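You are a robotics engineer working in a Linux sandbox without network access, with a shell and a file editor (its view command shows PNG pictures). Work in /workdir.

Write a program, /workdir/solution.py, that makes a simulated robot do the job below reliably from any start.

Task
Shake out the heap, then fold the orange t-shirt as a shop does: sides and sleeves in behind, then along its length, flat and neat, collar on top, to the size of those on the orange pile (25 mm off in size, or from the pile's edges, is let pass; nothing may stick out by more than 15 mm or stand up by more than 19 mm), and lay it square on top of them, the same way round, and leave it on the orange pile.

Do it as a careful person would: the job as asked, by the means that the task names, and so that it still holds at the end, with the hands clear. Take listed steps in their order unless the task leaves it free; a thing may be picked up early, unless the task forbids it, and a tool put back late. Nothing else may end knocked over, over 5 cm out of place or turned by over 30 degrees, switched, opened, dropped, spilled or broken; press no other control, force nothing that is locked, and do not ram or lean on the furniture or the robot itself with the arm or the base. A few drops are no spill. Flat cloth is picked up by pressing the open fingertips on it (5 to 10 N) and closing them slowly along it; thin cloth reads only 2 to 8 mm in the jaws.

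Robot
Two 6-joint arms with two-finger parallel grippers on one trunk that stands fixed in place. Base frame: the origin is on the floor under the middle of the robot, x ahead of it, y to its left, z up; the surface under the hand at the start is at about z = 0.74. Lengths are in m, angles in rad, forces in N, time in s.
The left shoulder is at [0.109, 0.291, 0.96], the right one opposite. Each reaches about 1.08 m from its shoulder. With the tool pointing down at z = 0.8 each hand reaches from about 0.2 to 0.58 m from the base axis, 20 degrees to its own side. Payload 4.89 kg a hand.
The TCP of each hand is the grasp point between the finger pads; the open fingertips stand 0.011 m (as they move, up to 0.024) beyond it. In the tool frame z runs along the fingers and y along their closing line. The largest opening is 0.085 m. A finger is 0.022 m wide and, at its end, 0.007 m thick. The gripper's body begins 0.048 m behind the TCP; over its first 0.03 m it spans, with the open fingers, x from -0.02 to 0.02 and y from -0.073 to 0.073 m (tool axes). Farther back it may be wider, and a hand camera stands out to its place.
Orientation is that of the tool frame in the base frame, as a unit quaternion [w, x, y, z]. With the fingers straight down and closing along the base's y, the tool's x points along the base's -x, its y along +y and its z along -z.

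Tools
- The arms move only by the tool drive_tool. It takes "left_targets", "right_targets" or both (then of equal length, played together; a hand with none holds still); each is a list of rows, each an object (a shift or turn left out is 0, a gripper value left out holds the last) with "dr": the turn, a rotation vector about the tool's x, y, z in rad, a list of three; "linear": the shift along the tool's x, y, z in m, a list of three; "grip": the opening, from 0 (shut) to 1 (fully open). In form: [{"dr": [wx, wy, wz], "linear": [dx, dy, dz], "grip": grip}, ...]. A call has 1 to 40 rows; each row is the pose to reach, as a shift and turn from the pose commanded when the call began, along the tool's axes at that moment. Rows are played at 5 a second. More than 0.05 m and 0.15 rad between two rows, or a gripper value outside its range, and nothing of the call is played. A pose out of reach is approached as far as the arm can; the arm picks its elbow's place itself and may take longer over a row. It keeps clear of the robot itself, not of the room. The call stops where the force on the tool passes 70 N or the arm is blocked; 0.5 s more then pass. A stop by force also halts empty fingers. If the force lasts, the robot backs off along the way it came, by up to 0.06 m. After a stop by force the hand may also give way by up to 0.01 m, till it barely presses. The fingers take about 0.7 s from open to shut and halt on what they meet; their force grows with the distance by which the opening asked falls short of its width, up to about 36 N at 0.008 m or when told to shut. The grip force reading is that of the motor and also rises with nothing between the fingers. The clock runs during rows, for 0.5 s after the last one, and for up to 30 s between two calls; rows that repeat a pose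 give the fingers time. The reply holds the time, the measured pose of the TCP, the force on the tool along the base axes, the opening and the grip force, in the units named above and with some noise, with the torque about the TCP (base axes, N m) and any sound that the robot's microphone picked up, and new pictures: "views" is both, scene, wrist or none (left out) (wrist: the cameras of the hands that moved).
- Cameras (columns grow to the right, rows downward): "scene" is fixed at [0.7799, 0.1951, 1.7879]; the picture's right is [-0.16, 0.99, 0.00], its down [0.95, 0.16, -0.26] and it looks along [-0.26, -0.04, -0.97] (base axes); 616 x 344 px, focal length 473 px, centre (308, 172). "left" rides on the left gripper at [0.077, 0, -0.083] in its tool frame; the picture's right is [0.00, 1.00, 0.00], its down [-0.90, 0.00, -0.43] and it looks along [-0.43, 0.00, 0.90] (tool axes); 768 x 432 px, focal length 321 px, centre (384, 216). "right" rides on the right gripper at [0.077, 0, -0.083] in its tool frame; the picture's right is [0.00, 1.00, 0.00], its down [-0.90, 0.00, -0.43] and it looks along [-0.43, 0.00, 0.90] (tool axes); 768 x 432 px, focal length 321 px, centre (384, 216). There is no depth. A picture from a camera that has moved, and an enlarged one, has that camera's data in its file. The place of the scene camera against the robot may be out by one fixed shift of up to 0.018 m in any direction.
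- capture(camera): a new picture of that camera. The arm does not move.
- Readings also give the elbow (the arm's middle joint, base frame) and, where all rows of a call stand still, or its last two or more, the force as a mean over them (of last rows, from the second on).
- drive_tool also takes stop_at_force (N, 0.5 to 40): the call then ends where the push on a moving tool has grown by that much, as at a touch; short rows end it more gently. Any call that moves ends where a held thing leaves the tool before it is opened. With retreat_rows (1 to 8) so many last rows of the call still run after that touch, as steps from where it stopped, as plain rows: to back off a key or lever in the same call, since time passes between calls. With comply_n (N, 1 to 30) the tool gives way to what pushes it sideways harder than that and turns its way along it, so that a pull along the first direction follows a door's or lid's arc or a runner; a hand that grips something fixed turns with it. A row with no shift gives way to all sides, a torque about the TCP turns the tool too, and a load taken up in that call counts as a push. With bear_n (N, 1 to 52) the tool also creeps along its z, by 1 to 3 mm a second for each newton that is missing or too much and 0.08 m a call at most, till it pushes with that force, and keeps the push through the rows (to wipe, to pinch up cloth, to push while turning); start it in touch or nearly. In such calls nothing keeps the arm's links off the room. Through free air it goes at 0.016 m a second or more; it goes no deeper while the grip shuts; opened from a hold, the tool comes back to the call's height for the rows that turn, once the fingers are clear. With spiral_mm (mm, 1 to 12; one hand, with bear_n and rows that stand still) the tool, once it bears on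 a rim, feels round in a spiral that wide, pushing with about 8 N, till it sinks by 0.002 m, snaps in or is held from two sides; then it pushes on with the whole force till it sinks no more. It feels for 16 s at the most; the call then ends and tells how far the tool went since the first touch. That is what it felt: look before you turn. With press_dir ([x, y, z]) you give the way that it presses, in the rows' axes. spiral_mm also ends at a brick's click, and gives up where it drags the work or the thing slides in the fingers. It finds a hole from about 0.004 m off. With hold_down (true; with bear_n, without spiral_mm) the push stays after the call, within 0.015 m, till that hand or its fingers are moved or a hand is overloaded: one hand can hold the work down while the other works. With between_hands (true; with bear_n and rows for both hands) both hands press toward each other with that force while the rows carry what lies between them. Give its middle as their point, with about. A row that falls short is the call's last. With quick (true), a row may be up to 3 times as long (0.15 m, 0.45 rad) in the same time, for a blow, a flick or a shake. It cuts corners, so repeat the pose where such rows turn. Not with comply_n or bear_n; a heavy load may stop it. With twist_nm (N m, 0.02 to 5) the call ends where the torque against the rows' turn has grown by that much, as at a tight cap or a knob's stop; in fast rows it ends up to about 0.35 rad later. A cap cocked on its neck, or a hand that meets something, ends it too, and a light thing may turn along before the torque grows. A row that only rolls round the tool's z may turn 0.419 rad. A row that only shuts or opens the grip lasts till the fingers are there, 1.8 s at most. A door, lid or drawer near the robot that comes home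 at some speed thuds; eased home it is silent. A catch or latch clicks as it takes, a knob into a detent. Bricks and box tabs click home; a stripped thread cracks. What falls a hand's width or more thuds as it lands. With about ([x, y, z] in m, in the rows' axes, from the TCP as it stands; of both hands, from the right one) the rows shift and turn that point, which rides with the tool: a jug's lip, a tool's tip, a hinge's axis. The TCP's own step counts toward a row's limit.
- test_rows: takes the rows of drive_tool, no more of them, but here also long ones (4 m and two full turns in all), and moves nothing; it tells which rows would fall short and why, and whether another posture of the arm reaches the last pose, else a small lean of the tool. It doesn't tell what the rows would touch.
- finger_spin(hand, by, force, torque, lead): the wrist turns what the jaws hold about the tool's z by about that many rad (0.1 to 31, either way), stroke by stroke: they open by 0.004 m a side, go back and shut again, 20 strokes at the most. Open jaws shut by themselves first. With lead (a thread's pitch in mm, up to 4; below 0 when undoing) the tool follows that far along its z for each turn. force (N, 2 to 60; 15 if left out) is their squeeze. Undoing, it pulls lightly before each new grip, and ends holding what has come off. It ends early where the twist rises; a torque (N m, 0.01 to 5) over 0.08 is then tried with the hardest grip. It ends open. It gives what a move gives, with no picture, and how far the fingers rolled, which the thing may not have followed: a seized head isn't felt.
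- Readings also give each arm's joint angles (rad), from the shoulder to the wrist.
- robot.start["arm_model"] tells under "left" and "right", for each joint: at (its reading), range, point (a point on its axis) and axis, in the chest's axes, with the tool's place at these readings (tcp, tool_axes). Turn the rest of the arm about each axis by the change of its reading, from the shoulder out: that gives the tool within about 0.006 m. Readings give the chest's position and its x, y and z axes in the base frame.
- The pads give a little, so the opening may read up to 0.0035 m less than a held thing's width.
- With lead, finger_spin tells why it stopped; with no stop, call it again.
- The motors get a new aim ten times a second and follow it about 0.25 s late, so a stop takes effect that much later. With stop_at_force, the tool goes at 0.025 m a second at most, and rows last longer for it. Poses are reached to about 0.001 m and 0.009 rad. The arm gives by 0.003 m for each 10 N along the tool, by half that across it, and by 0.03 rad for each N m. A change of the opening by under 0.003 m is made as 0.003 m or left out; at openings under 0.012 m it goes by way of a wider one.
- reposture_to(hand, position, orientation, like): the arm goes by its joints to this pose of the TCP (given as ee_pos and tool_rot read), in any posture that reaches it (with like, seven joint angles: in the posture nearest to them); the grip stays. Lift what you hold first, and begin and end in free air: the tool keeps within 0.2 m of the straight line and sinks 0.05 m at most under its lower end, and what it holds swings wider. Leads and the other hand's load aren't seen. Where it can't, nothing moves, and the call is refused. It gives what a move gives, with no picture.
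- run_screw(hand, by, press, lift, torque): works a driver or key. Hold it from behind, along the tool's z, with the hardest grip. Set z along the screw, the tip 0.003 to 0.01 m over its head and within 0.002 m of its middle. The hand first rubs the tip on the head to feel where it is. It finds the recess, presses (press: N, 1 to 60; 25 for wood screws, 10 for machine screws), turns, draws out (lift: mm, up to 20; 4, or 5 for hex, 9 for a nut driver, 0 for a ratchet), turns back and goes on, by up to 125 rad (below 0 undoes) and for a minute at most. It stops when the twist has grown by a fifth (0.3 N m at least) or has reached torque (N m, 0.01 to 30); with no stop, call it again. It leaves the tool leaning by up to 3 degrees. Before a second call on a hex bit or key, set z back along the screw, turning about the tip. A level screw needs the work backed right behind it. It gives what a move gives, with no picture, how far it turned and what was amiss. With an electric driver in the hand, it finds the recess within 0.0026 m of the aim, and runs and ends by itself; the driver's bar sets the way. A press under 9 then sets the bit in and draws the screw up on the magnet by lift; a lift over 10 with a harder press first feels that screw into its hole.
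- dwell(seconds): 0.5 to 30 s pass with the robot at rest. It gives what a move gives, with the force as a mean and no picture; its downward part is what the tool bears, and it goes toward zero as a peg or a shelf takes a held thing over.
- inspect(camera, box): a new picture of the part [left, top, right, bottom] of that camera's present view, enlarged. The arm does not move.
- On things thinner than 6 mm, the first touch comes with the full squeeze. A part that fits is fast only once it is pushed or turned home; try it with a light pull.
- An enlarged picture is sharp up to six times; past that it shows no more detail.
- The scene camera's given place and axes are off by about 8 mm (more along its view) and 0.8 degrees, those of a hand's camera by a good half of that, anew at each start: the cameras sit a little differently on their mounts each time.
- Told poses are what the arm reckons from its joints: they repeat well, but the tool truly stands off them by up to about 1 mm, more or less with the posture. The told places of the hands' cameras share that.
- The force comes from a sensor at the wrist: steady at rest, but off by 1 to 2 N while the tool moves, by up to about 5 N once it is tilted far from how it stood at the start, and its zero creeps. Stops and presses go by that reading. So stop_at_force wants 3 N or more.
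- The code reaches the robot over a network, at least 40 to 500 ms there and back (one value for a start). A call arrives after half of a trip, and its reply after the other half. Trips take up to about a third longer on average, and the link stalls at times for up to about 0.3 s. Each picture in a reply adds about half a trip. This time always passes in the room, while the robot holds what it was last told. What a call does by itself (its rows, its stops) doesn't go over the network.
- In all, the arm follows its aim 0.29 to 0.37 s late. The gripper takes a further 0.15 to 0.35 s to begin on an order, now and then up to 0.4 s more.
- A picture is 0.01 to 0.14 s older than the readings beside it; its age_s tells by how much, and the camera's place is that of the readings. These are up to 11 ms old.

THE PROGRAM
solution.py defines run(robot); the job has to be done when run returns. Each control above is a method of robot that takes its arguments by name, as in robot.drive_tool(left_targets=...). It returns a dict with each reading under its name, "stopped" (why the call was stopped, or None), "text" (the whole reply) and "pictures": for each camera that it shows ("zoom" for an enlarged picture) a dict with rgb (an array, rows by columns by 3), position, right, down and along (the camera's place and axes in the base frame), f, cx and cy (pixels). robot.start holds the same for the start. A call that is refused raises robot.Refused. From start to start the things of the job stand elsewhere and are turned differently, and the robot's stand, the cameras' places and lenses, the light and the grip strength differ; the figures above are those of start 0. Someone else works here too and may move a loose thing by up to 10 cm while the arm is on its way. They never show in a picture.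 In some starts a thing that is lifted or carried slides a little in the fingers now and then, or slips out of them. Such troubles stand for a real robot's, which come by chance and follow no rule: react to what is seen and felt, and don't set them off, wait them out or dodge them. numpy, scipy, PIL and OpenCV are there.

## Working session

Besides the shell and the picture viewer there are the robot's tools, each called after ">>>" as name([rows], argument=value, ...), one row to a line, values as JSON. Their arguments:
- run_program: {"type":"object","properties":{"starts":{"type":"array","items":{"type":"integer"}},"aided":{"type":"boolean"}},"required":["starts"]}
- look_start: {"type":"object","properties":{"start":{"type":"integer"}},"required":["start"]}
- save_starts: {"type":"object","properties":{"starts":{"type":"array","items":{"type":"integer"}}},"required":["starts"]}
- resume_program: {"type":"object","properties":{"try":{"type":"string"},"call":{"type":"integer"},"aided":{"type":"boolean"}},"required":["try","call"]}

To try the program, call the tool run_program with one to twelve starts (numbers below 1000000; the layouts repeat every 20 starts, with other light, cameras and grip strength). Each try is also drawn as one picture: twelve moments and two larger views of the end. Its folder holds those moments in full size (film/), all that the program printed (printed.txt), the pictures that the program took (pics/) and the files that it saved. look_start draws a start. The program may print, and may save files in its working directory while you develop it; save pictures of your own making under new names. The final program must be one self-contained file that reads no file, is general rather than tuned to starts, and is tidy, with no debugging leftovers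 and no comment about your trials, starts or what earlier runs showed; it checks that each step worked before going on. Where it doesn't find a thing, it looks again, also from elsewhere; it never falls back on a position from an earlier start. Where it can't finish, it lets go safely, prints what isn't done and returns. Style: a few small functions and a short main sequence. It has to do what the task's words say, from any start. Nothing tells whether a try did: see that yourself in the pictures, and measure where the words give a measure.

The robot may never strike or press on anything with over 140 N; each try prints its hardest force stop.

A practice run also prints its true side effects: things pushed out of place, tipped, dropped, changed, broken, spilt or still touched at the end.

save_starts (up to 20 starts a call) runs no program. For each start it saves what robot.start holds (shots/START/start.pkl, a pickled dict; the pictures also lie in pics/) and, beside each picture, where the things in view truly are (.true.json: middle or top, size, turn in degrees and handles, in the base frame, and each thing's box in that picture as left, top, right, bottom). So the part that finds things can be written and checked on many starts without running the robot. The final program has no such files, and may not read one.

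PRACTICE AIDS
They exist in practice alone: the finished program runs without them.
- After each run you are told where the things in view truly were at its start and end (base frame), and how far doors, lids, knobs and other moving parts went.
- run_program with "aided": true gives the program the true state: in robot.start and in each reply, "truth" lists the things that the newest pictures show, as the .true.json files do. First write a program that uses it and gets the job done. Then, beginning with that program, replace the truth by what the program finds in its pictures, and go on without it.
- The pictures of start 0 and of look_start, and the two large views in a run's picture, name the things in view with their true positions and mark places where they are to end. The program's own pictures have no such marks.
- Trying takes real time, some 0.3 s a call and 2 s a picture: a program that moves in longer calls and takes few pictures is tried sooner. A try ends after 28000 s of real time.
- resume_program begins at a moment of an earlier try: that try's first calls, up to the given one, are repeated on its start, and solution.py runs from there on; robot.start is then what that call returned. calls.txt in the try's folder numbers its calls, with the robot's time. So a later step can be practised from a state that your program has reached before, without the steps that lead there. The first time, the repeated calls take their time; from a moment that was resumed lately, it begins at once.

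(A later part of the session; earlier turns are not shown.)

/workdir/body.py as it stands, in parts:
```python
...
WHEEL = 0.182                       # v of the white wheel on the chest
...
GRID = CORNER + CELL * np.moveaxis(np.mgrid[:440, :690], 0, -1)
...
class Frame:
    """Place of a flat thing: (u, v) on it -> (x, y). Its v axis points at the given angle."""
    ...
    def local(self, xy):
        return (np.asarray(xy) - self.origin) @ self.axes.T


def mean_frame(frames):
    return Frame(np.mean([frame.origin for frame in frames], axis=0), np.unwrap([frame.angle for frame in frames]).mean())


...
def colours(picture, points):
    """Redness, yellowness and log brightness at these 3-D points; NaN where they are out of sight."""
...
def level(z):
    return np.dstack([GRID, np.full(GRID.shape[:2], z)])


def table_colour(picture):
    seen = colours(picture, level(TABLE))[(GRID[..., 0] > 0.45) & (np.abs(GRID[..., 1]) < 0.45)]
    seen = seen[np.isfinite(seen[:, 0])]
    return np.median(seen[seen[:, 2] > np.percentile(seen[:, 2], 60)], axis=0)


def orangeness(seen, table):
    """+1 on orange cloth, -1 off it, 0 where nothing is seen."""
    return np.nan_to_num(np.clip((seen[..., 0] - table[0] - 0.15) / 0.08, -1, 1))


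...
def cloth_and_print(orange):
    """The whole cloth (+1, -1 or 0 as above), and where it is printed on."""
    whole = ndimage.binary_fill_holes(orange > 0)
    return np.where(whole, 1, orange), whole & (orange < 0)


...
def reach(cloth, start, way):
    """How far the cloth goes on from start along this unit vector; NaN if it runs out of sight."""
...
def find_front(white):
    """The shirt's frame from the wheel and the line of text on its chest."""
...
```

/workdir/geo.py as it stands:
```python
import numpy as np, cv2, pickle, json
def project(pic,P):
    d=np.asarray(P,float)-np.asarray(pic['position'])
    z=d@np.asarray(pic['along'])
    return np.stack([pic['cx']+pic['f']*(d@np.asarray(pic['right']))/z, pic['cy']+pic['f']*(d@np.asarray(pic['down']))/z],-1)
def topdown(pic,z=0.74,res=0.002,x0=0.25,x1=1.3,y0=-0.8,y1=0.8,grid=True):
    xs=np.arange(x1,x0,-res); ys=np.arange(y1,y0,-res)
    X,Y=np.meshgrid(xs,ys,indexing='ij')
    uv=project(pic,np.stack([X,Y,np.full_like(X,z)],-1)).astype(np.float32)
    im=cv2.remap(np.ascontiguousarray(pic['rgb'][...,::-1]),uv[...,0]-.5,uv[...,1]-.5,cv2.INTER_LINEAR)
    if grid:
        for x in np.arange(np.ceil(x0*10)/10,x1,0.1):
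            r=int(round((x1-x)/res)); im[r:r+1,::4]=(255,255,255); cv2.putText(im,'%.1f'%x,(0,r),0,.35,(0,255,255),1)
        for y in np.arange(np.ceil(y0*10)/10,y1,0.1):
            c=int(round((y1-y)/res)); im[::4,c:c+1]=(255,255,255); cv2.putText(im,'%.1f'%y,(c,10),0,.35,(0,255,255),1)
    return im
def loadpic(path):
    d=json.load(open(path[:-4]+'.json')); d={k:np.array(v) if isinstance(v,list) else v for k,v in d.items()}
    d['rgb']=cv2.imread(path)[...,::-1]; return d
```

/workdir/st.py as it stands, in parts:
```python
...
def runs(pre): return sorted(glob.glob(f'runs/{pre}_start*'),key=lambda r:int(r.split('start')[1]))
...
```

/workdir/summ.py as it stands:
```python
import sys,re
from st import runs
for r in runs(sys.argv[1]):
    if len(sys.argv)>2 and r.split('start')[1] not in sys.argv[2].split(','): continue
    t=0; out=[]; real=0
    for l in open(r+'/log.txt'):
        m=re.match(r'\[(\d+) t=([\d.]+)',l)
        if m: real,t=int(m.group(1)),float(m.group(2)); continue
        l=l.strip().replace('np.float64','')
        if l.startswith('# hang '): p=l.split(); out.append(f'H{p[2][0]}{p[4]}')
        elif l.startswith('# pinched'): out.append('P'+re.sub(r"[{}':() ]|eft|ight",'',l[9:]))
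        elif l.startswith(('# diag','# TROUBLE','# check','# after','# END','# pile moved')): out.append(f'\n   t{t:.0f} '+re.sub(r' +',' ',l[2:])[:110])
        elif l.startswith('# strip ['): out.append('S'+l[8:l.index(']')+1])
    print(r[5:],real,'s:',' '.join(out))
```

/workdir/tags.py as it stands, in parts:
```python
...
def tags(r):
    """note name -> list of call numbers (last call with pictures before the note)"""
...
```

```bash
cd /workdir && python summ.py 015 2>&1 | cut -c1-220 | head -330
```

```text
015_start200 6366 s: Hr0.525 Pl4.9 Hl0.67 Pr4.9 Hr0.644 Pl5.4 Hl0.721 Pr4.7 
   t131 diag 0.5 110.766 False 0 [0.44 0.329] Pr3.1 Pr4.9 Hr0.796 Pl4.2 
   t199 diag 0.184 140.954 False 0 [0.357 0.688] Pr4.3 Hr0.772 Pl6.5 
   t252 diag 0.778 139.63 True 894 [0.274 0.278] Pr4.9 
   t281 TROUBLE Trouble("the shirt's side is not straight") Pr5.5 Hr0.484 Pl8.4 Hl0.745 Pr6.4 
   t365 diag 0.593 114.715 False 0 [0.384 0.217] Pr4.7 Hr0.802 Pl3.8 
   t421 diag 0.87 135.355 True 0 [0.407 0.218] Pr4.7 
   t431 END
015_start201 4232 s: Hr0.586 Pl5.0 Hl0.73 Pr4.3 
   t82 diag 0.648 123.35 False 0 [0.362 0.256] Pr4.6 Hr0.793 Pl4.6 
   t134 diag 0.889 135.531 True 933 [0.356 0.235] Pr4.3 Pl5.1,r5.0 Pl4.4,r5.5 S[0.257 0.256 0.256] S[0.259 0.255 0.251] Pl7.4,r7.9 
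   t265 check [-2.963 -3.706] -0.453 [8 8 9 9] 0.824
015_start203 4892 s: Hr0.514 Pl6.2 Hl0.616 Pr5.0 Hr0.652 Pl4.2 Hl0.709 Pr5.0 
   t124 diag 0.688 117.505 False 0 [0.408 0.172] Pr5.3 Hr0.793 Pl3.3 Pl5.8 
   t187 diag 0.981 138.811 True 875 [0.343 0.172] Pr4.6 Pl4.6,r4.6 Pl4.2,r4.6 S[0.274 0.253 0.236] S[0.274 0.252 0.233] Pl8.2,r10.5 
   t320 check [ 5.923 -9.154] 4.612 [17 17 17 17] 0.828
015_start204 5948 s: Hr0.337 Pr5.4 Hr0.736 Pl3.2 Pl5.0 
   t88 diag 1.0 131.731 True 0 [0.386 0.226] Pr4.4 Hr0.754 Pl5.4 
   t138 diag 0.981 132.307 True 852 [0.406 0.233] Pr4.5 Pl5.0,r5.0 Pl4.9,r5.6 S[0.264 0.252 0.242] S[0.266 0.25  0.235] Pl8.0,r7.1 
   t271 check [ 5.32 -8.262] 6.037 [20 23 26 30] 0.829 
   t271 TROUBLE Trouble("the shirt sticks out over the pile's edge") Pr3.9 Hr0.55 Pl6.9 
   t305 TROUBLE Trouble('stopped in row 5 (left hand): the held thing left the tool; the commanded pose is now the mea Pr7.5 Hr0.41 Pr9.3 Hr0.658 Pl6.2 Hl0.688 Pr8.3 
   t388 TROUBLE Trouble('stopped in row 8 (right hand): the held thing left the tool; the commanded pose is now the me
015_start206 4309 s: Hr0.496 Pl4.3 Hl0.745 Pr4.8 
   t82 diag 0.704 123.718 True 0 [0.38 0.214] Pr4.1 Hr0.76 Pl5.1 
   t133 diag 0.981 137.831 True 940 [0.326 0.238] Pr4.6 Pl4.2,r4.7 Pl4.8,r5.6 S[0.26  0.268 0.276] S[0.264 0.266 0.268] Pl7.4,r8.1 
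   t269 check [ 1.119 -8.49 ] 3.187 [10 10 10 10] 0.825
015_start208 4567 s: Hr0.43 Pr4.0 Hr0.736 Pl3.1 Pl6.4 
   t92 diag 0.426 118.801 False 0 [0.388 0.296] Pr4.7 Hr0.769 Pl6.1 
   t142 diag 0.926 134.571 True 929 [0.357 0.202] Pr5.0 Pl5.1,r4.7 Pl5.5,r5.5 S[0.254 0.247 0.241] S[0.255 0.246 0.238] Pl7.8,r8.6 
   t272 check [ 9.822 -13.1 ] -1.127 [14 14 17 18] 0.829
015_start209 4696 s: Hr0.398 Pr4.5 Hr0.763 Pl4.8 
   t89 diag 0.977 131.743 True 0 [0.408 0.09 ] Pr4.8 Hr0.742 Pl4.8 
   t145 diag 0.92 132.977 True 878 [0.398 0.132] Pr5.1 Pl4.8,r5.9 Pl4.6,r5.4 S[0.263 0.255 0.248] S[0.264 0.256 0.249] Pl7.5,r7.4 
   t287 check [ -2.579 -13.828] -0.854 [12 12 12 13] 0.83
015_start210 4977 s: Hr0.619 Pl5.5 Hl0.649 Pr4.7 Hr0.727 Pl3.0 Pl4.6 
   t128 diag 0.741 126.423 True 0 [0.365 0.207] Pr4.9 Hr0.763 Pl5.0 
   t188 diag 1.0 136.124 True 897 [0.376 0.166] Pr4.4 Pl4.8,r5.1 Pl5.5,r5.5 S[0.27  0.259 0.249] S[0.269 0.259 0.249] Pl7.8,r7.0 
   t340 check [ 9.773 -4.256] -3.026 [9 9 9 9] 0.821
015_start213 4640 s: Hr0.35 Pr5.8 Hr0.754 Pl5.8 
   t87 diag 0.944 127.17 True 0 [0.363 0.211] Pr4.8 Hr0.76 Pl5.5 
   t141 diag 1.0 136.002 True 944 [0.369 0.208] Pr4.3 Pl6.9,r4.9 Pl5.1,r4.8 S[0.258 0.26  0.262] S[0.263 0.257 0.253] Pl6.9,r7.3 
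   t292 check [-14.713 -3.998] -5.845 [20 20 22 22] 0.823
015_start214 6221 s: Hr0.52 Pl7.4 Hl0.67 Pr7.1 Hr0.699 Pl4.6 
   t122 diag 0.463 123.554 False 0 [0.331 0.335] Pr3.3 Pr4.1 Hr0.754 Pl4.9 
   t194 diag 0.352 127.713 False 0 [0.314 0.275] Pr4.9 Hr0.766 Pl4.5 
   t257 diag 0.633 127.377 False 0 [0.234 0.204] Pr3.3 Pr5.7 Hr0.454 Pl6.7 Hl0.73 Pr5.3 
   t359 diag 0.568 148.131 False 0 [0.132 0.151] Pr3.2 Pr6.5 
   t381 TROUBLE Trouble('the shirt would not spread out')
015_start218 5384 s: Hr0.562 Pl4.9 Hl0.651 Pr4.9 Hr0.715 Pl5.6 
   t104 diag 0.556 121.017 False 0 [0.381 0.231] Pr4.9 Hr0.802 Pl4.9 
   t157 diag 1.0 135.908 True 0 [0.386 0.213] Pr5.5 Hr0.763 Pl4.9 
   t208 diag 0.981 135.919 True 907 [0.385 0.202] Pr4.9 Pl5.6,r4.6 Pl4.9,r5.5 S[0.26  0.249 0.24 ] S[0.268 0.244 0.223] Pl7.5,r8.7 
   t348 check [-18.595 -3.757] 4.877 [23 25 26 26] 0.825 
   t348 TROUBLE Trouble("the shirt sticks out over the pile's edge")
015_start219 6755 s: Hr0.583 Pl7.9 Hl0.733 Pr5.0 
   t81 diag 0.636 124.68 False 0 [0.367 0.131] Pr4.5 Hr0.772 Pl8.0 
   t133 diag 0.981 140.286 True 926 [0.28 0.139] Pr4.5 Pl5.0,r5.5 Pl5.0,r5.2 S[0.258 0.259 0.259] S[0.259 0.261 0.263] Pl10.4,r7.2 
   t260 check [-1.5 -1.129] 1.825 [19 21 23 25] 0.829 
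   t260 TROUBLE Trouble("the shirt sticks out over the pile's edge") Pr5.6 Hr0.571 Pl3.8 Hl0.733 Pr5.0 
   t335 diag 0.568 120.933 False 0 [0.334 0.146] Pr4.9 Hr0.781 Pl6.9 
   t385 diag 0.302 129.901 False 0 [0.343 0.198] Pr5.4 Hr0.79 Pl2.6 Pl4.0 
   t447 diag 0.961 132.895 True 0 [0.395 0.144] Pr6.1 
   t456 END
```

```bash
cd /workdir && python fin2.py 015 all 4
```

```text
(no output)
```

View /workdir/v/a.png

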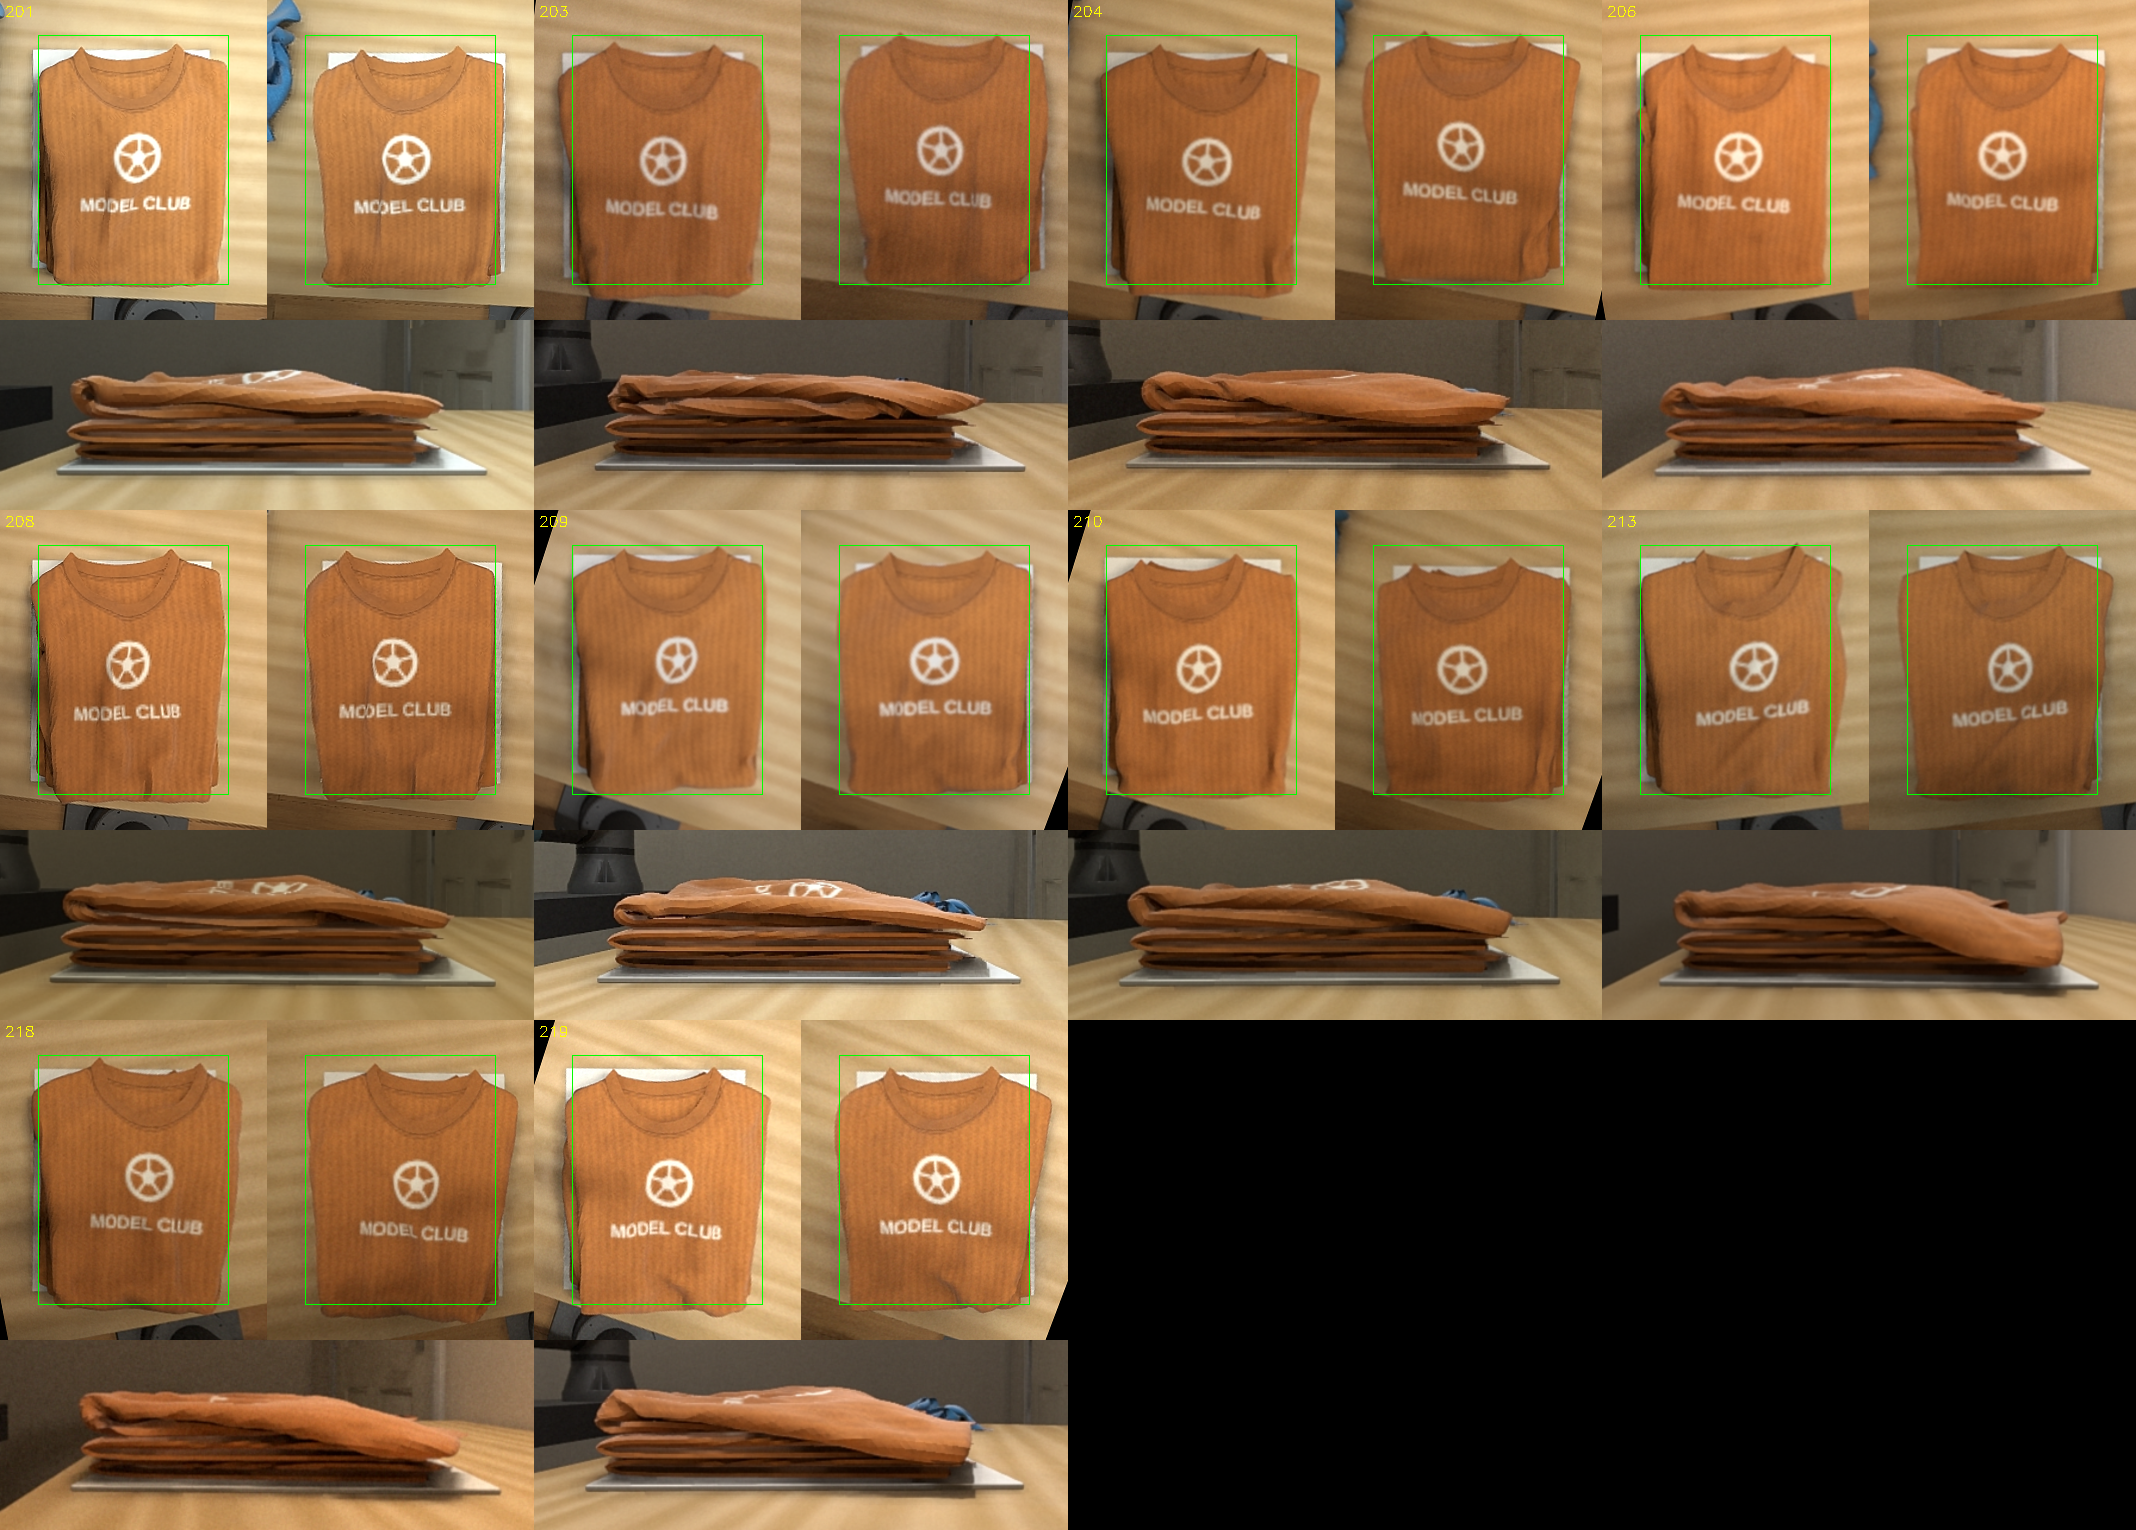

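```bash
cd /workdir && cat tags.py; cat strips.py; grep -n "strip\|packet\|page" runs/015_start219/log.txt | head -20; ls runs/015_start219/pics | tail -50 | tr '\n' ' '
```

```text
import sys,glob,os,re,json
from geo import *; from montage import *
from st import runs,sets
def tags(r):
    """note name -> list of call numbers (last call with pictures before the note)"""
    n=0; last=0; T={}; own={}; S=[int(x) for x in sets(r)]+[999]*9
    for l in open(r+'/log.txt'):
        if l.startswith('['):
            if 'PIC' in l: n+=1; last=S[n]
        elif l.startswith('# hang ') or l.startswith('# captured'):
            n+=1; last=S[n]; T.setdefault('hang',[]).append(last)
        elif l.startswith('#'):
            k=' '.join(re.match(r'#\s*([A-Za-z ]*)',l).group(1).split())
            T.setdefault(k,[]).append(last)
        elif l.startswith('      own'): own[last]=l.strip()
    return T,own
def top(r,n,cams=('left','right'),x0=.3,x1=1.1,y0=-.62,y1=.3,res=.002,z=.745,grid=True):
    im=None
    for c in cams:
        f=f'{r}/pics/{n:03d}_{c}.png'
        if not os.path.exists(f): continue
        p=loadpic(f); t=topdown(p,x0=x0,x1=x1,y0=y0,y1=y1,res=res,grid=False,z=z)
        Y=y1-res*np.arange(t.shape[1]); d=np.abs(Y-p['position'][1])[None,:]+9*(t.max(2)<1)
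        if im is None: im,best=t,d
        else: k=d<best; im[k]=t[k]; best=np.minimum(d,best)
    if im is not None and grid:
        for x in np.arange(np.ceil(x0*10+.01)/10,x1,.1): im[int((x1-x)/res),::6]=255
        for y in np.arange(np.ceil(y0*10+.01)/10,y1,.1): im[::6,int((y1-y)/res)]=255
    return im
def raw(r,n,c,s=.5):
    f=f'{r}/pics/{n:03d}_{c}.png'
    if not os.path.exists(f): return None
    im=cv2.imread(f); return cv2.resize(im,(int(768*s),int(432*s)),interpolation=cv2.INTER_AREA)
if __name__=='__main__':
    # python tags.py RUN starts|all cols  tag:index:cam[:scale] ...   (cam 'top' for top-down)
    pre,which,cols=sys.argv[1],sys.argv[2],int(sys.argv[3]); ims=[];lab=[]
    for r in runs(pre):
        s=r.split('start')[1]
        if which!='all' and s not in which.split(','): continue
        T,_=tags(r)
        for spec in sys.argv[4:]:
            t,i,c,*sc=spec.split(':'); t=t.replace('_',' ')
            L=T.get(t,[]); idx=range(len(L)) if i=='*' else [int(i)]
            for j in idx:
                if j>=len(L) or j<-len(L): continue
                im=top(r,L[j],res=float(sc[0]) if sc else .002) if c=='top' else raw(r,L[j],c,float(sc[0]) if sc else .5)
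                if im is not None: ims.append(im); lab.append(f'{s} {t} {L[j]}')
    montage(ims,cols,'v/a.png',labels=lab)
import sys
from tags import *
# python strips.py RUN starts|all tag index cols
ims=[];lab=[]
for r in runs(sys.argv[1]):
    s=r.split('start')[1]
    if sys.argv[2]!='all' and s not in sys.argv[2].split(','): continue
    T,own=tags(r)
    for spec in sys.argv[4:]:
        t,i=spec.split(':'); L=T.get(t.replace('_',' '),[]); i=int(i)
        if i>=len(L) or i<-len(L): continue
        ims.append(top(r,L[i],x0=.33,x1=float(os.environ.get('X1',.85)),y0=-.58,y1=.3,res=float(os.environ.get('RES',.0018)),grid=False)); lab.append(s+' '+t+' '+own.get(L[i],'top ?').split('top')[-1].split()[0])
montage(ims,int(sys.argv[3]),'v/a.png',labels=lab)
145:# page up
147:# page down
154:# strip seen
158:# strip [0.258 0.259 0.259] [ 0.588 -0.457] [ 0.604 -0.085] 87.569
162:# strip [0.259 0.261 0.263] [ 0.591 -0.471] [ 0.607 -0.099] 87.572
173:# packet hangs
176:# packet laid
177_scene.json 177_scene.png 178_left.json 178_left.png 178_right.json 178_right.png 178_scene.json 178_scene.png 180_right.json 180_right.png 184_right.json 184_right.png 185_left.json 185_left.png 185_right.json 185_right.png 185_scene.json 185_scene.png 187_left.json 187_left.png 188_left.json 188_left.png 188_right.json 188_right.png 192_left.json 192_left.png 197_left.json 197_left.png 198_left.json 198_left.png 198_right.json 198_right.png 198_scene.json 198_scene.png 204_left.json 204_left.png 204_right.json 204_right.png 204_scene.json 204_scene.png 205_left.json 205_left.png 205_right.json 205_right.png 205_scene.json 205_scene.png 207_right.json 207_right.png 211_right.json 211_right.png 
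```

```bash
cd /workdir && python strips.py 015 all 4 strip_seen:0 && sed -n 150,185p runs/015_start219/log.txt | cut -c1-200
```

```text
# looked
[3734 t=219.3] l [0.586, 0.125, 1.249] F[0.1, 0.2, -0.3] g85.2/0 r [0.599, -0.139, 1.25] F[0.2, -0.7, -0.4] g85.2/0  PIC 
# looked
[3738 t=221.9] l [0.587, 0.205, 1.25] F[0.3, -0.1, -1.1] g85.2/0 r [0.6, -0.22, 1.25] F[0.0, -0.5, -0.1] g85.2/0   
# strip seen
# chart 9
# side -1 [-130, -129, -130, -130, -130, -130, -129, -130, -128, -129, -128, -129, -130, -131, -133, -135, -137, -138]
# side 1 [134, 133, 129, 128, 129, 130, 129, 128, 128, 127, 126, 126, 126, 125, 125, 124, 124, 124, 125, 126, 126, 127]
# strip [0.258 0.259 0.259] [ 0.588 -0.457] [ 0.604 -0.085] 87.569
# chart 10
# side -1 [-137, -135, -134, -134, -133, -133, -131, -131, -129, -128, -127, -125, -124, -124, -125, -127, -127, -128, -129]
# side 1 [128, 127, 124, 124, 126, 129, 129, 129, 130, 130, 130, 130, 131, 132, 133, 133, 134, 136, 137, 139, 141, 142]
# strip [0.259 0.261 0.263] [ 0.591 -0.471] [ 0.607 -0.099] 87.572
# one pile [0.583 0.212] -72.289 0.762
# one pile [0.589 0.2  ] -70.871 0.775
# pile [0.586 0.206] -71.58
[3741 t=224.0] l [0.686, 0.014, 1.039] F[-0.5, 0.3, -1.6] g85.2/0 r [0.526, -0.179, 1.039] F[-0.7, 0.4, -0.3] g85.2/0   
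[3743 t=225.4] l [0.686, -0.084, 0.83] F[1.1, -0.8, -1.1] g76.3/0 r [0.525, -0.079, 0.829] F[-0.7, 0.3, 0.1] g76.3/0   
[3750 t=226.5] l [0.686, -0.086, 0.769] F[-0.3, 0.0, -0.6] g76.3/0 r [0.526, -0.079, 0.769] F[-0.9, 0.8, 0.1] g76.3/0   
[3854 t=230.5] l [0.684, -0.123, 0.769] F[0.6, -0.1, 12.3] g10.3/22 r [0.528, -0.114, 0.77] F[-1.4, 0.8, 14.7] g7.2/23   
[3910 t=232.4] l [0.683, -0.122, 0.777] F[1.2, -0.3, -1.2] g9.6/28 r [0.528, -0.115, 0.779] F[-1.2, 0.2, 0.1] g6.5/25  PIC 
# pinched {'left': 10.4, 'right': 7.2}
[4005 t=235.7] l [0.681, -0.219, 1.191] F[-0.1, -0.5, -1.9] g9.1/27 r [0.519, -0.214, 1.191] F[-1.0, 0.3, -0.8] g6.0/25  PIC 
# packet hangs
[4111 t=240.7] l [0.754, 0.347, 1.195] F[0.3, -0.2, -1.8] g8.4/24 r [0.808, 0.192, 1.193] F[-0.8, 0.5, -1.4] g6.0/24   
[4237 t=244.3] l [0.414, 0.232, 0.826] F[2.6, -0.1, 2.0] g8.4/24 r [0.465, 0.078, 0.826] F[2.3, 0.4, 2.3] g6.0/24  PIC 
# packet laid
[4340 t=247.3] l [0.37, 0.219, 0.925] F[-0.7, -0.6, -1.4] g30.5/0 r [0.422, 0.065, 0.925] F[-0.2, -0.9, -1.0] g30.0/0   
[4354 t=248.9] l [0.371, 0.218, 0.925] F[0.0, -0.4, -1.1] g30.5/0 r [0.73, -0.221, 1.148] F[-0.2, -0.5, -0.2] g85.2/0   
[4357 t=250.8] l [0.586, 0.284, 1.25] F[0.3, -0.6, -2.0] g84.7/0 r [0.73, -0.22, 1.149] F[0.0, -0.2, -0.7] g85.2/0  PIC 
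# looked
[4362 t=253.7] l [0.587, 0.125, 1.25] F[0.8, -0.3, -0.9] g84.7/0 r [0.73, -0.22, 1.149] F[-0.5, -0.6, -0.2] g85.2/0  PIC 
# looked
[4364 t=256.3] l [0.586, 0.205, 1.25] F[0.5, -0.7, -1.2] g84.7/0 r [0.73, -0.22, 1.149] F[-0.3, -0.1, -0.1] g85.2/0   
# final
[4367 t=258.7] l [0.586, 0.205, 1.251] F[0.5, -0.7, -1.4] g84.7/0 r [0.701, -0.138, 0.865] F[1.4, 0.3, -1.6] g85.2/0  PIC 
```

View /workdir/v/a.png

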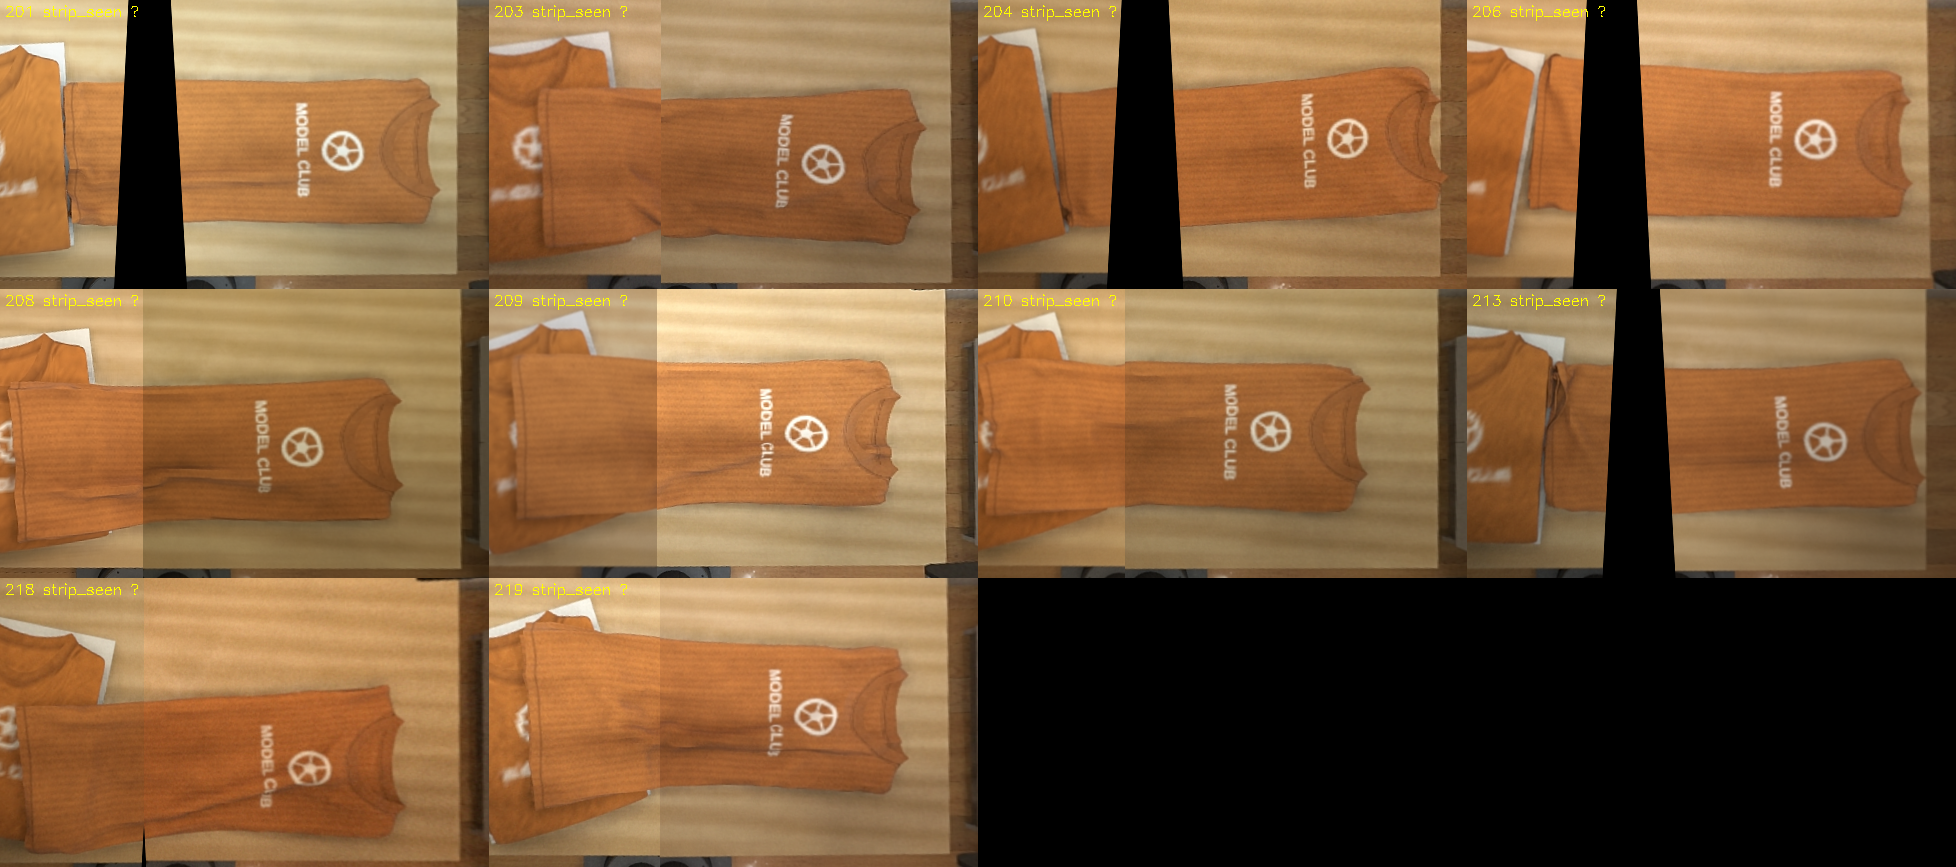

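```bash
cd /workdir && python tags.py 015 201,204,213,218,219,210 4 packet_hangs:0:scene:0.6 packet_hangs:0:left:0.6 packet_hangs:0:right:0.6 packet_laid:0:scene:0.6
```

```text
(no output)
```

View /workdir/v/a.png

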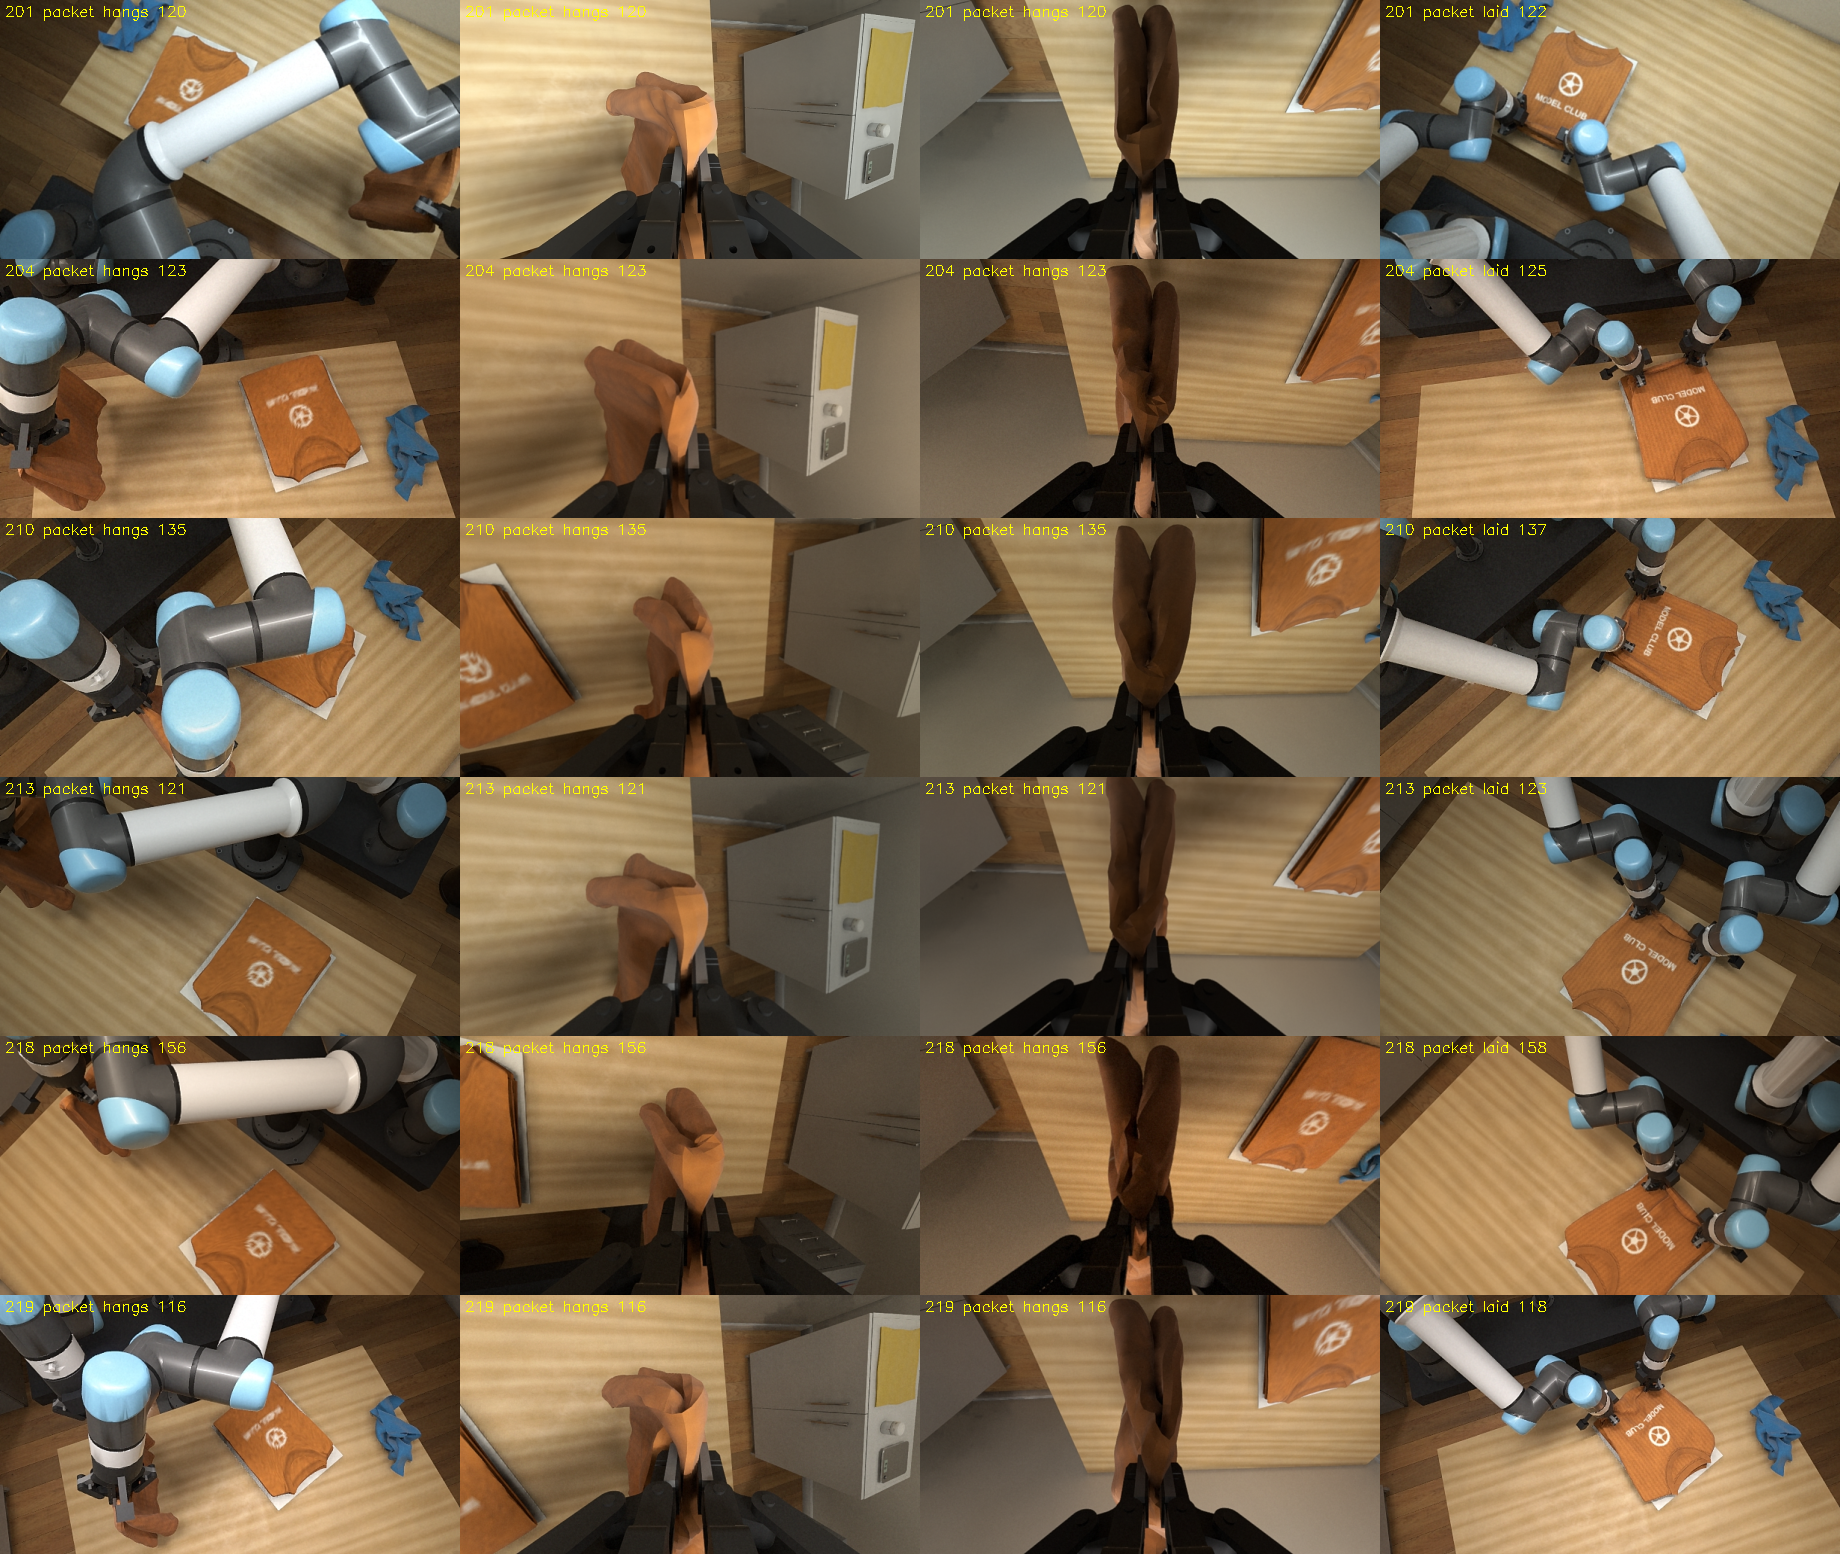

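```bash
cd /workdir && cat > flare.py <<'E'
import sys
from tags import *
import body as P
from body import *
P.DBG=type('D',(),{'note':staticmethod(lambda *a:None),'save':staticmethod(lambda *a:None)})
VS=[.06,.1,.15,.2,.26,.32]
def prof(pic,z,table,mask=None):
    cloth,white=cloth_and_print(orangeness(colours(pic,level(z)),table))
    f=find_front(white&mask)
    return f,np.array([[reach(cloth,f([0,v]),s*f.axes[0]) for v in VS] for s in (-1,1)])*1000
rows=[]
for pre in sys.argv[1:]:
  for r in runs(pre):
    s=r.split('start')[1]; T,own=tags(r)
    if 'final' not in T or 'strip seen' not in T: continue
    th=json.load(open(f'shots/{int(s)%20}/pics/000_scene.true.json'))['things']
    B=Frame(th[0]['top'][:2],np.radians(th[0]['yaw']+270))
    L=lambda n,h='left':loadpic(f'{r}/pics/{n:03d}_{h}.png')
    tb={h:table_colour(L(1,h)) for h in HANDS}
    n=T['final'][0]; prev=[k for k in T['looked'] if k<=n][-2:]
    k=[k for k in T['strip seen'] if k<n][-1]
    try:
        f0,a=prof(L(k,'right'),.75,tb['right'],GRID[...,1]<-.05)
        on=(np.abs(B.local(GRID))<[.14,.18]).all(-1)
        f1,b1=prof(L(prev[0]),.808,tb['left'],on); f2,b2=prof(L(prev[1]),.808,tb['left'],on)
    except Trouble as e: print(s,e); continue
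    b=np.array([b1[0],b2[1]]); m=mean_frame([f1,f2])
    I=lambda x:np.nan_to_num(x).astype(int).tolist()
    print(pre,s.rjust(3),'near',I(a[0]),'->',I(b[0]),'far',I(a[1]),'->',I(b[1]),'wheel',I(1000*B.local(m([0,WHEEL]))),'%.1f'%np.degrees(m.angle-B.angle if abs(m.angle-B.angle)<3 else m.angle-B.angle+2*np.pi),'yaw',th[0]['yaw'])
    rows.append(b-a)
print(np.round(np.nanmean(rows,0)),np.round(np.nanstd(rows,0)))
E
python flare.py 013 014 015
```

```text
013   0 near [129, 127, 127, 126, 125, 123] -> [0, 0, 0, 131, 129, 129] far [148, 148, 145, 144, 142, 142] -> [160, 164, 160, 159, 161, 161] wheel [-15, 0] 0.7 yaw -97.0
013   1 near [127, 126, 126, 126, 124, 123] -> [132, 133, 0, 0, 0, 0] far [149, 148, 141, 136, 131, 131] -> [162, 165, 155, 153, 154, 155] wheel [-12, 3] 0.4 yaw -87.0
013   4 near [137, 137, 138, 138, 138, 138] -> [134, 133, 133, 0, 0, 0] far [141, 140, 134, 128, 123, 123] -> [160, 165, 156, 146, 141, 141] wheel [-3, 2] 0.1 yaw -80.0
013   7 near [139, 139, 139, 138, 139, 140] -> [134, 134, 135, 0, 0, 0] far [135, 132, 128, 121, 115, 112] -> [160, 160, 152, 145, 145, 145] wheel [-6, 1] 0.5 yaw -84.0
013  16 near [132, 132, 131, 129, 129, 129] -> [130, 130, 129, 127, 127, 126] far [140, 139, 138, 137, 135, 137] -> [158, 160, 157, 155, 146, 145] wheel [-10, -6] 0.4 yaw -94.0
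013  17 near [99, 111, 119, 125, 134, 145] -> [130, 0, 0, 0, 0, 0] far [157, 151, 140, 126, 111, 100] -> [155, 160, 148, 143, 143, 142] wheel [-9, 5] -1.2 yaw -90.0
014 102 near [137, 137, 136, 135, 131, 129] -> [139, 141, 140, 141, 134, 124] far [131, 134, 133, 133, 133, 134] -> [135, 152, 151, 145, 143, 139] wheel [-4, -11] -0.3 yaw -82.0
014 103 near [123, 126, 122, 122, 122, 123] -> [112, 119, 125, 127, 133, 145] far [0, 162, 152, 142, 132, 127] -> [0, 178, 174, 160, 136, 122] wheel [-12, 1] -12.2 yaw -83.0
014 105 near [134, 133, 131, 129, 127, 127] -> [154, 156, 155, 144, 133, 122] far [135, 134, 134, 134, 134, 134] -> [136, 145, 148, 147, 145, 144] wheel [1, -3] 4.1 yaw -87.0
014 106 near [134, 135, 136, 135, 135, 135] -> [149, 148, 150, 146, 139, 130] far [123, 126, 125, 125, 124, 129] -> [137, 146, 146, 141, 139, 138] wheel [-2, -11] 2.0 yaw -100.0
014 109 near [117, 119, 125, 124, 126, 127] -> [137, 147, 150, 147, 143, 137] far [138, 139, 138, 134, 131, 130] -> [147, 153, 161, 154, 145, 133] wheel [-10, -10] -2.4 yaw -72.0
014 110 near [131, 129, 130, 128, 125, 124] -> [142, 143, 139, 132, 123, 119] far [137, 142, 142, 140, 138, 139] -> [138, 151, 148, 142, 139, 136] wheel [1, -9] 2.4 yaw -73.0
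111 the shirt does not lie face up
014 112 near [114, 117, 117, 116, 116, 116] -> [137, 140, 137, 134, 125, 122] far [145, 144, 141, 137, 133, 133] -> [136, 144, 156, 147, 138, 134] wheel [0, -16] 0.6 yaw -100.0
014 115 near [139, 139, 134, 131, 127, 123] -> [150, 156, 148, 140, 130, 121] far [130, 131, 134, 136, 138, 141] -> [130, 143, 149, 153, 150, 143] wheel [2, -11] 5.2 yaw -95.0
014 118 near [132, 131, 131, 126, 124, 119] -> [167, 164, 158, 148, 135, 127] far [129, 129, 131, 134, 136, 140] -> [131, 152, 155, 152, 147, 141] wheel [5, -1] 1.7 yaw -101.0
015 201 near [133, 132, 131, 130, 127, 124] -> [137, 137, 135, 132, 129, 121] far [125, 125, 127, 126, 125, 128] -> [129, 138, 135, 129, 125, 122] wheel [-6, -2] 1.1 yaw -87.0
015 203 near [138, 134, 136, 136, 136, 136] -> [144, 150, 157, 154, 149, 142] far [141, 139, 132, 124, 118, 113] -> [136, 148, 146, 136, 124, 106] wheel [0, -6] -2.9 yaw -83.0
015 204 near [136, 138, 141, 142, 143, 142] -> [155, 148, 147, 147, 145, 144] far [124, 125, 121, 115, 109, 106] -> [138, 153, 151, 138, 123, 112] wheel [1, -9] -5.4 yaw -80.0
015 206 near [139, 140, 141, 141, 140, 139] -> [133, 132, 131, 132, 135, 135] far [126, 126, 123, 120, 119, 120] -> [128, 135, 140, 133, 125, 119] wheel [-1, -6] -2.9 yaw -100.0
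015 208 near [136, 135, 133, 133, 129, 124] -> [141, 144, 146, 140, 132, 131] far [121, 119, 118, 117, 117, 119] -> [122, 132, 132, 127, 126, 119] wheel [8, -10] 1.6 yaw -83.0
015 209 near [127, 130, 130, 128, 127, 125] -> [135, 137, 135, 131, 126, 116] far [130, 134, 132, 130, 127, 126] -> [135, 142, 145, 141, 137, 129] wheel [-6, -15] 1.3 yaw -72.0
015 210 near [142, 144, 143, 140, 139, 137] -> [152, 153, 153, 147, 136, 122] far [118, 123, 122, 121, 120, 120] -> [120, 124, 124, 124, 124, 122] wheel [7, -2] 3.2 yaw -73.0
015 213 near [124, 123, 119, 117, 115, 114] -> [145, 136, 135, 137, 123, 102] far [143, 142, 141, 138, 137, 140] -> [154, 158, 158, 157, 156, 159] wheel [-19, -4] 7.0 yaw -97.0
015 218 near [126, 125, 121, 117, 113, 109] -> [129, 130, 131, 132, 128, 118] far [146, 142, 140, 138, 134, 133] -> [162, 170, 163, 156, 146, 140] wheel [-23, 0] -4.3 yaw -101.0
015 219 near [137, 134, 132, 130, 126, 124] -> [147, 143, 140, 136, 130, 125] far [125, 126, 124, 128, 128, 130] -> [137, 154, 151, 147, 138, 130] wheel [-2, 1] -1.4 yaw -72.0
[[10. 10. 10.  9.  5.  0.]
 [ 7. 16. 17. 15. 12.  8.]] [[11. 11. 10.  8.  6.  8.]
 [ 8.  8.  7.  6.  8. 12.]]
```

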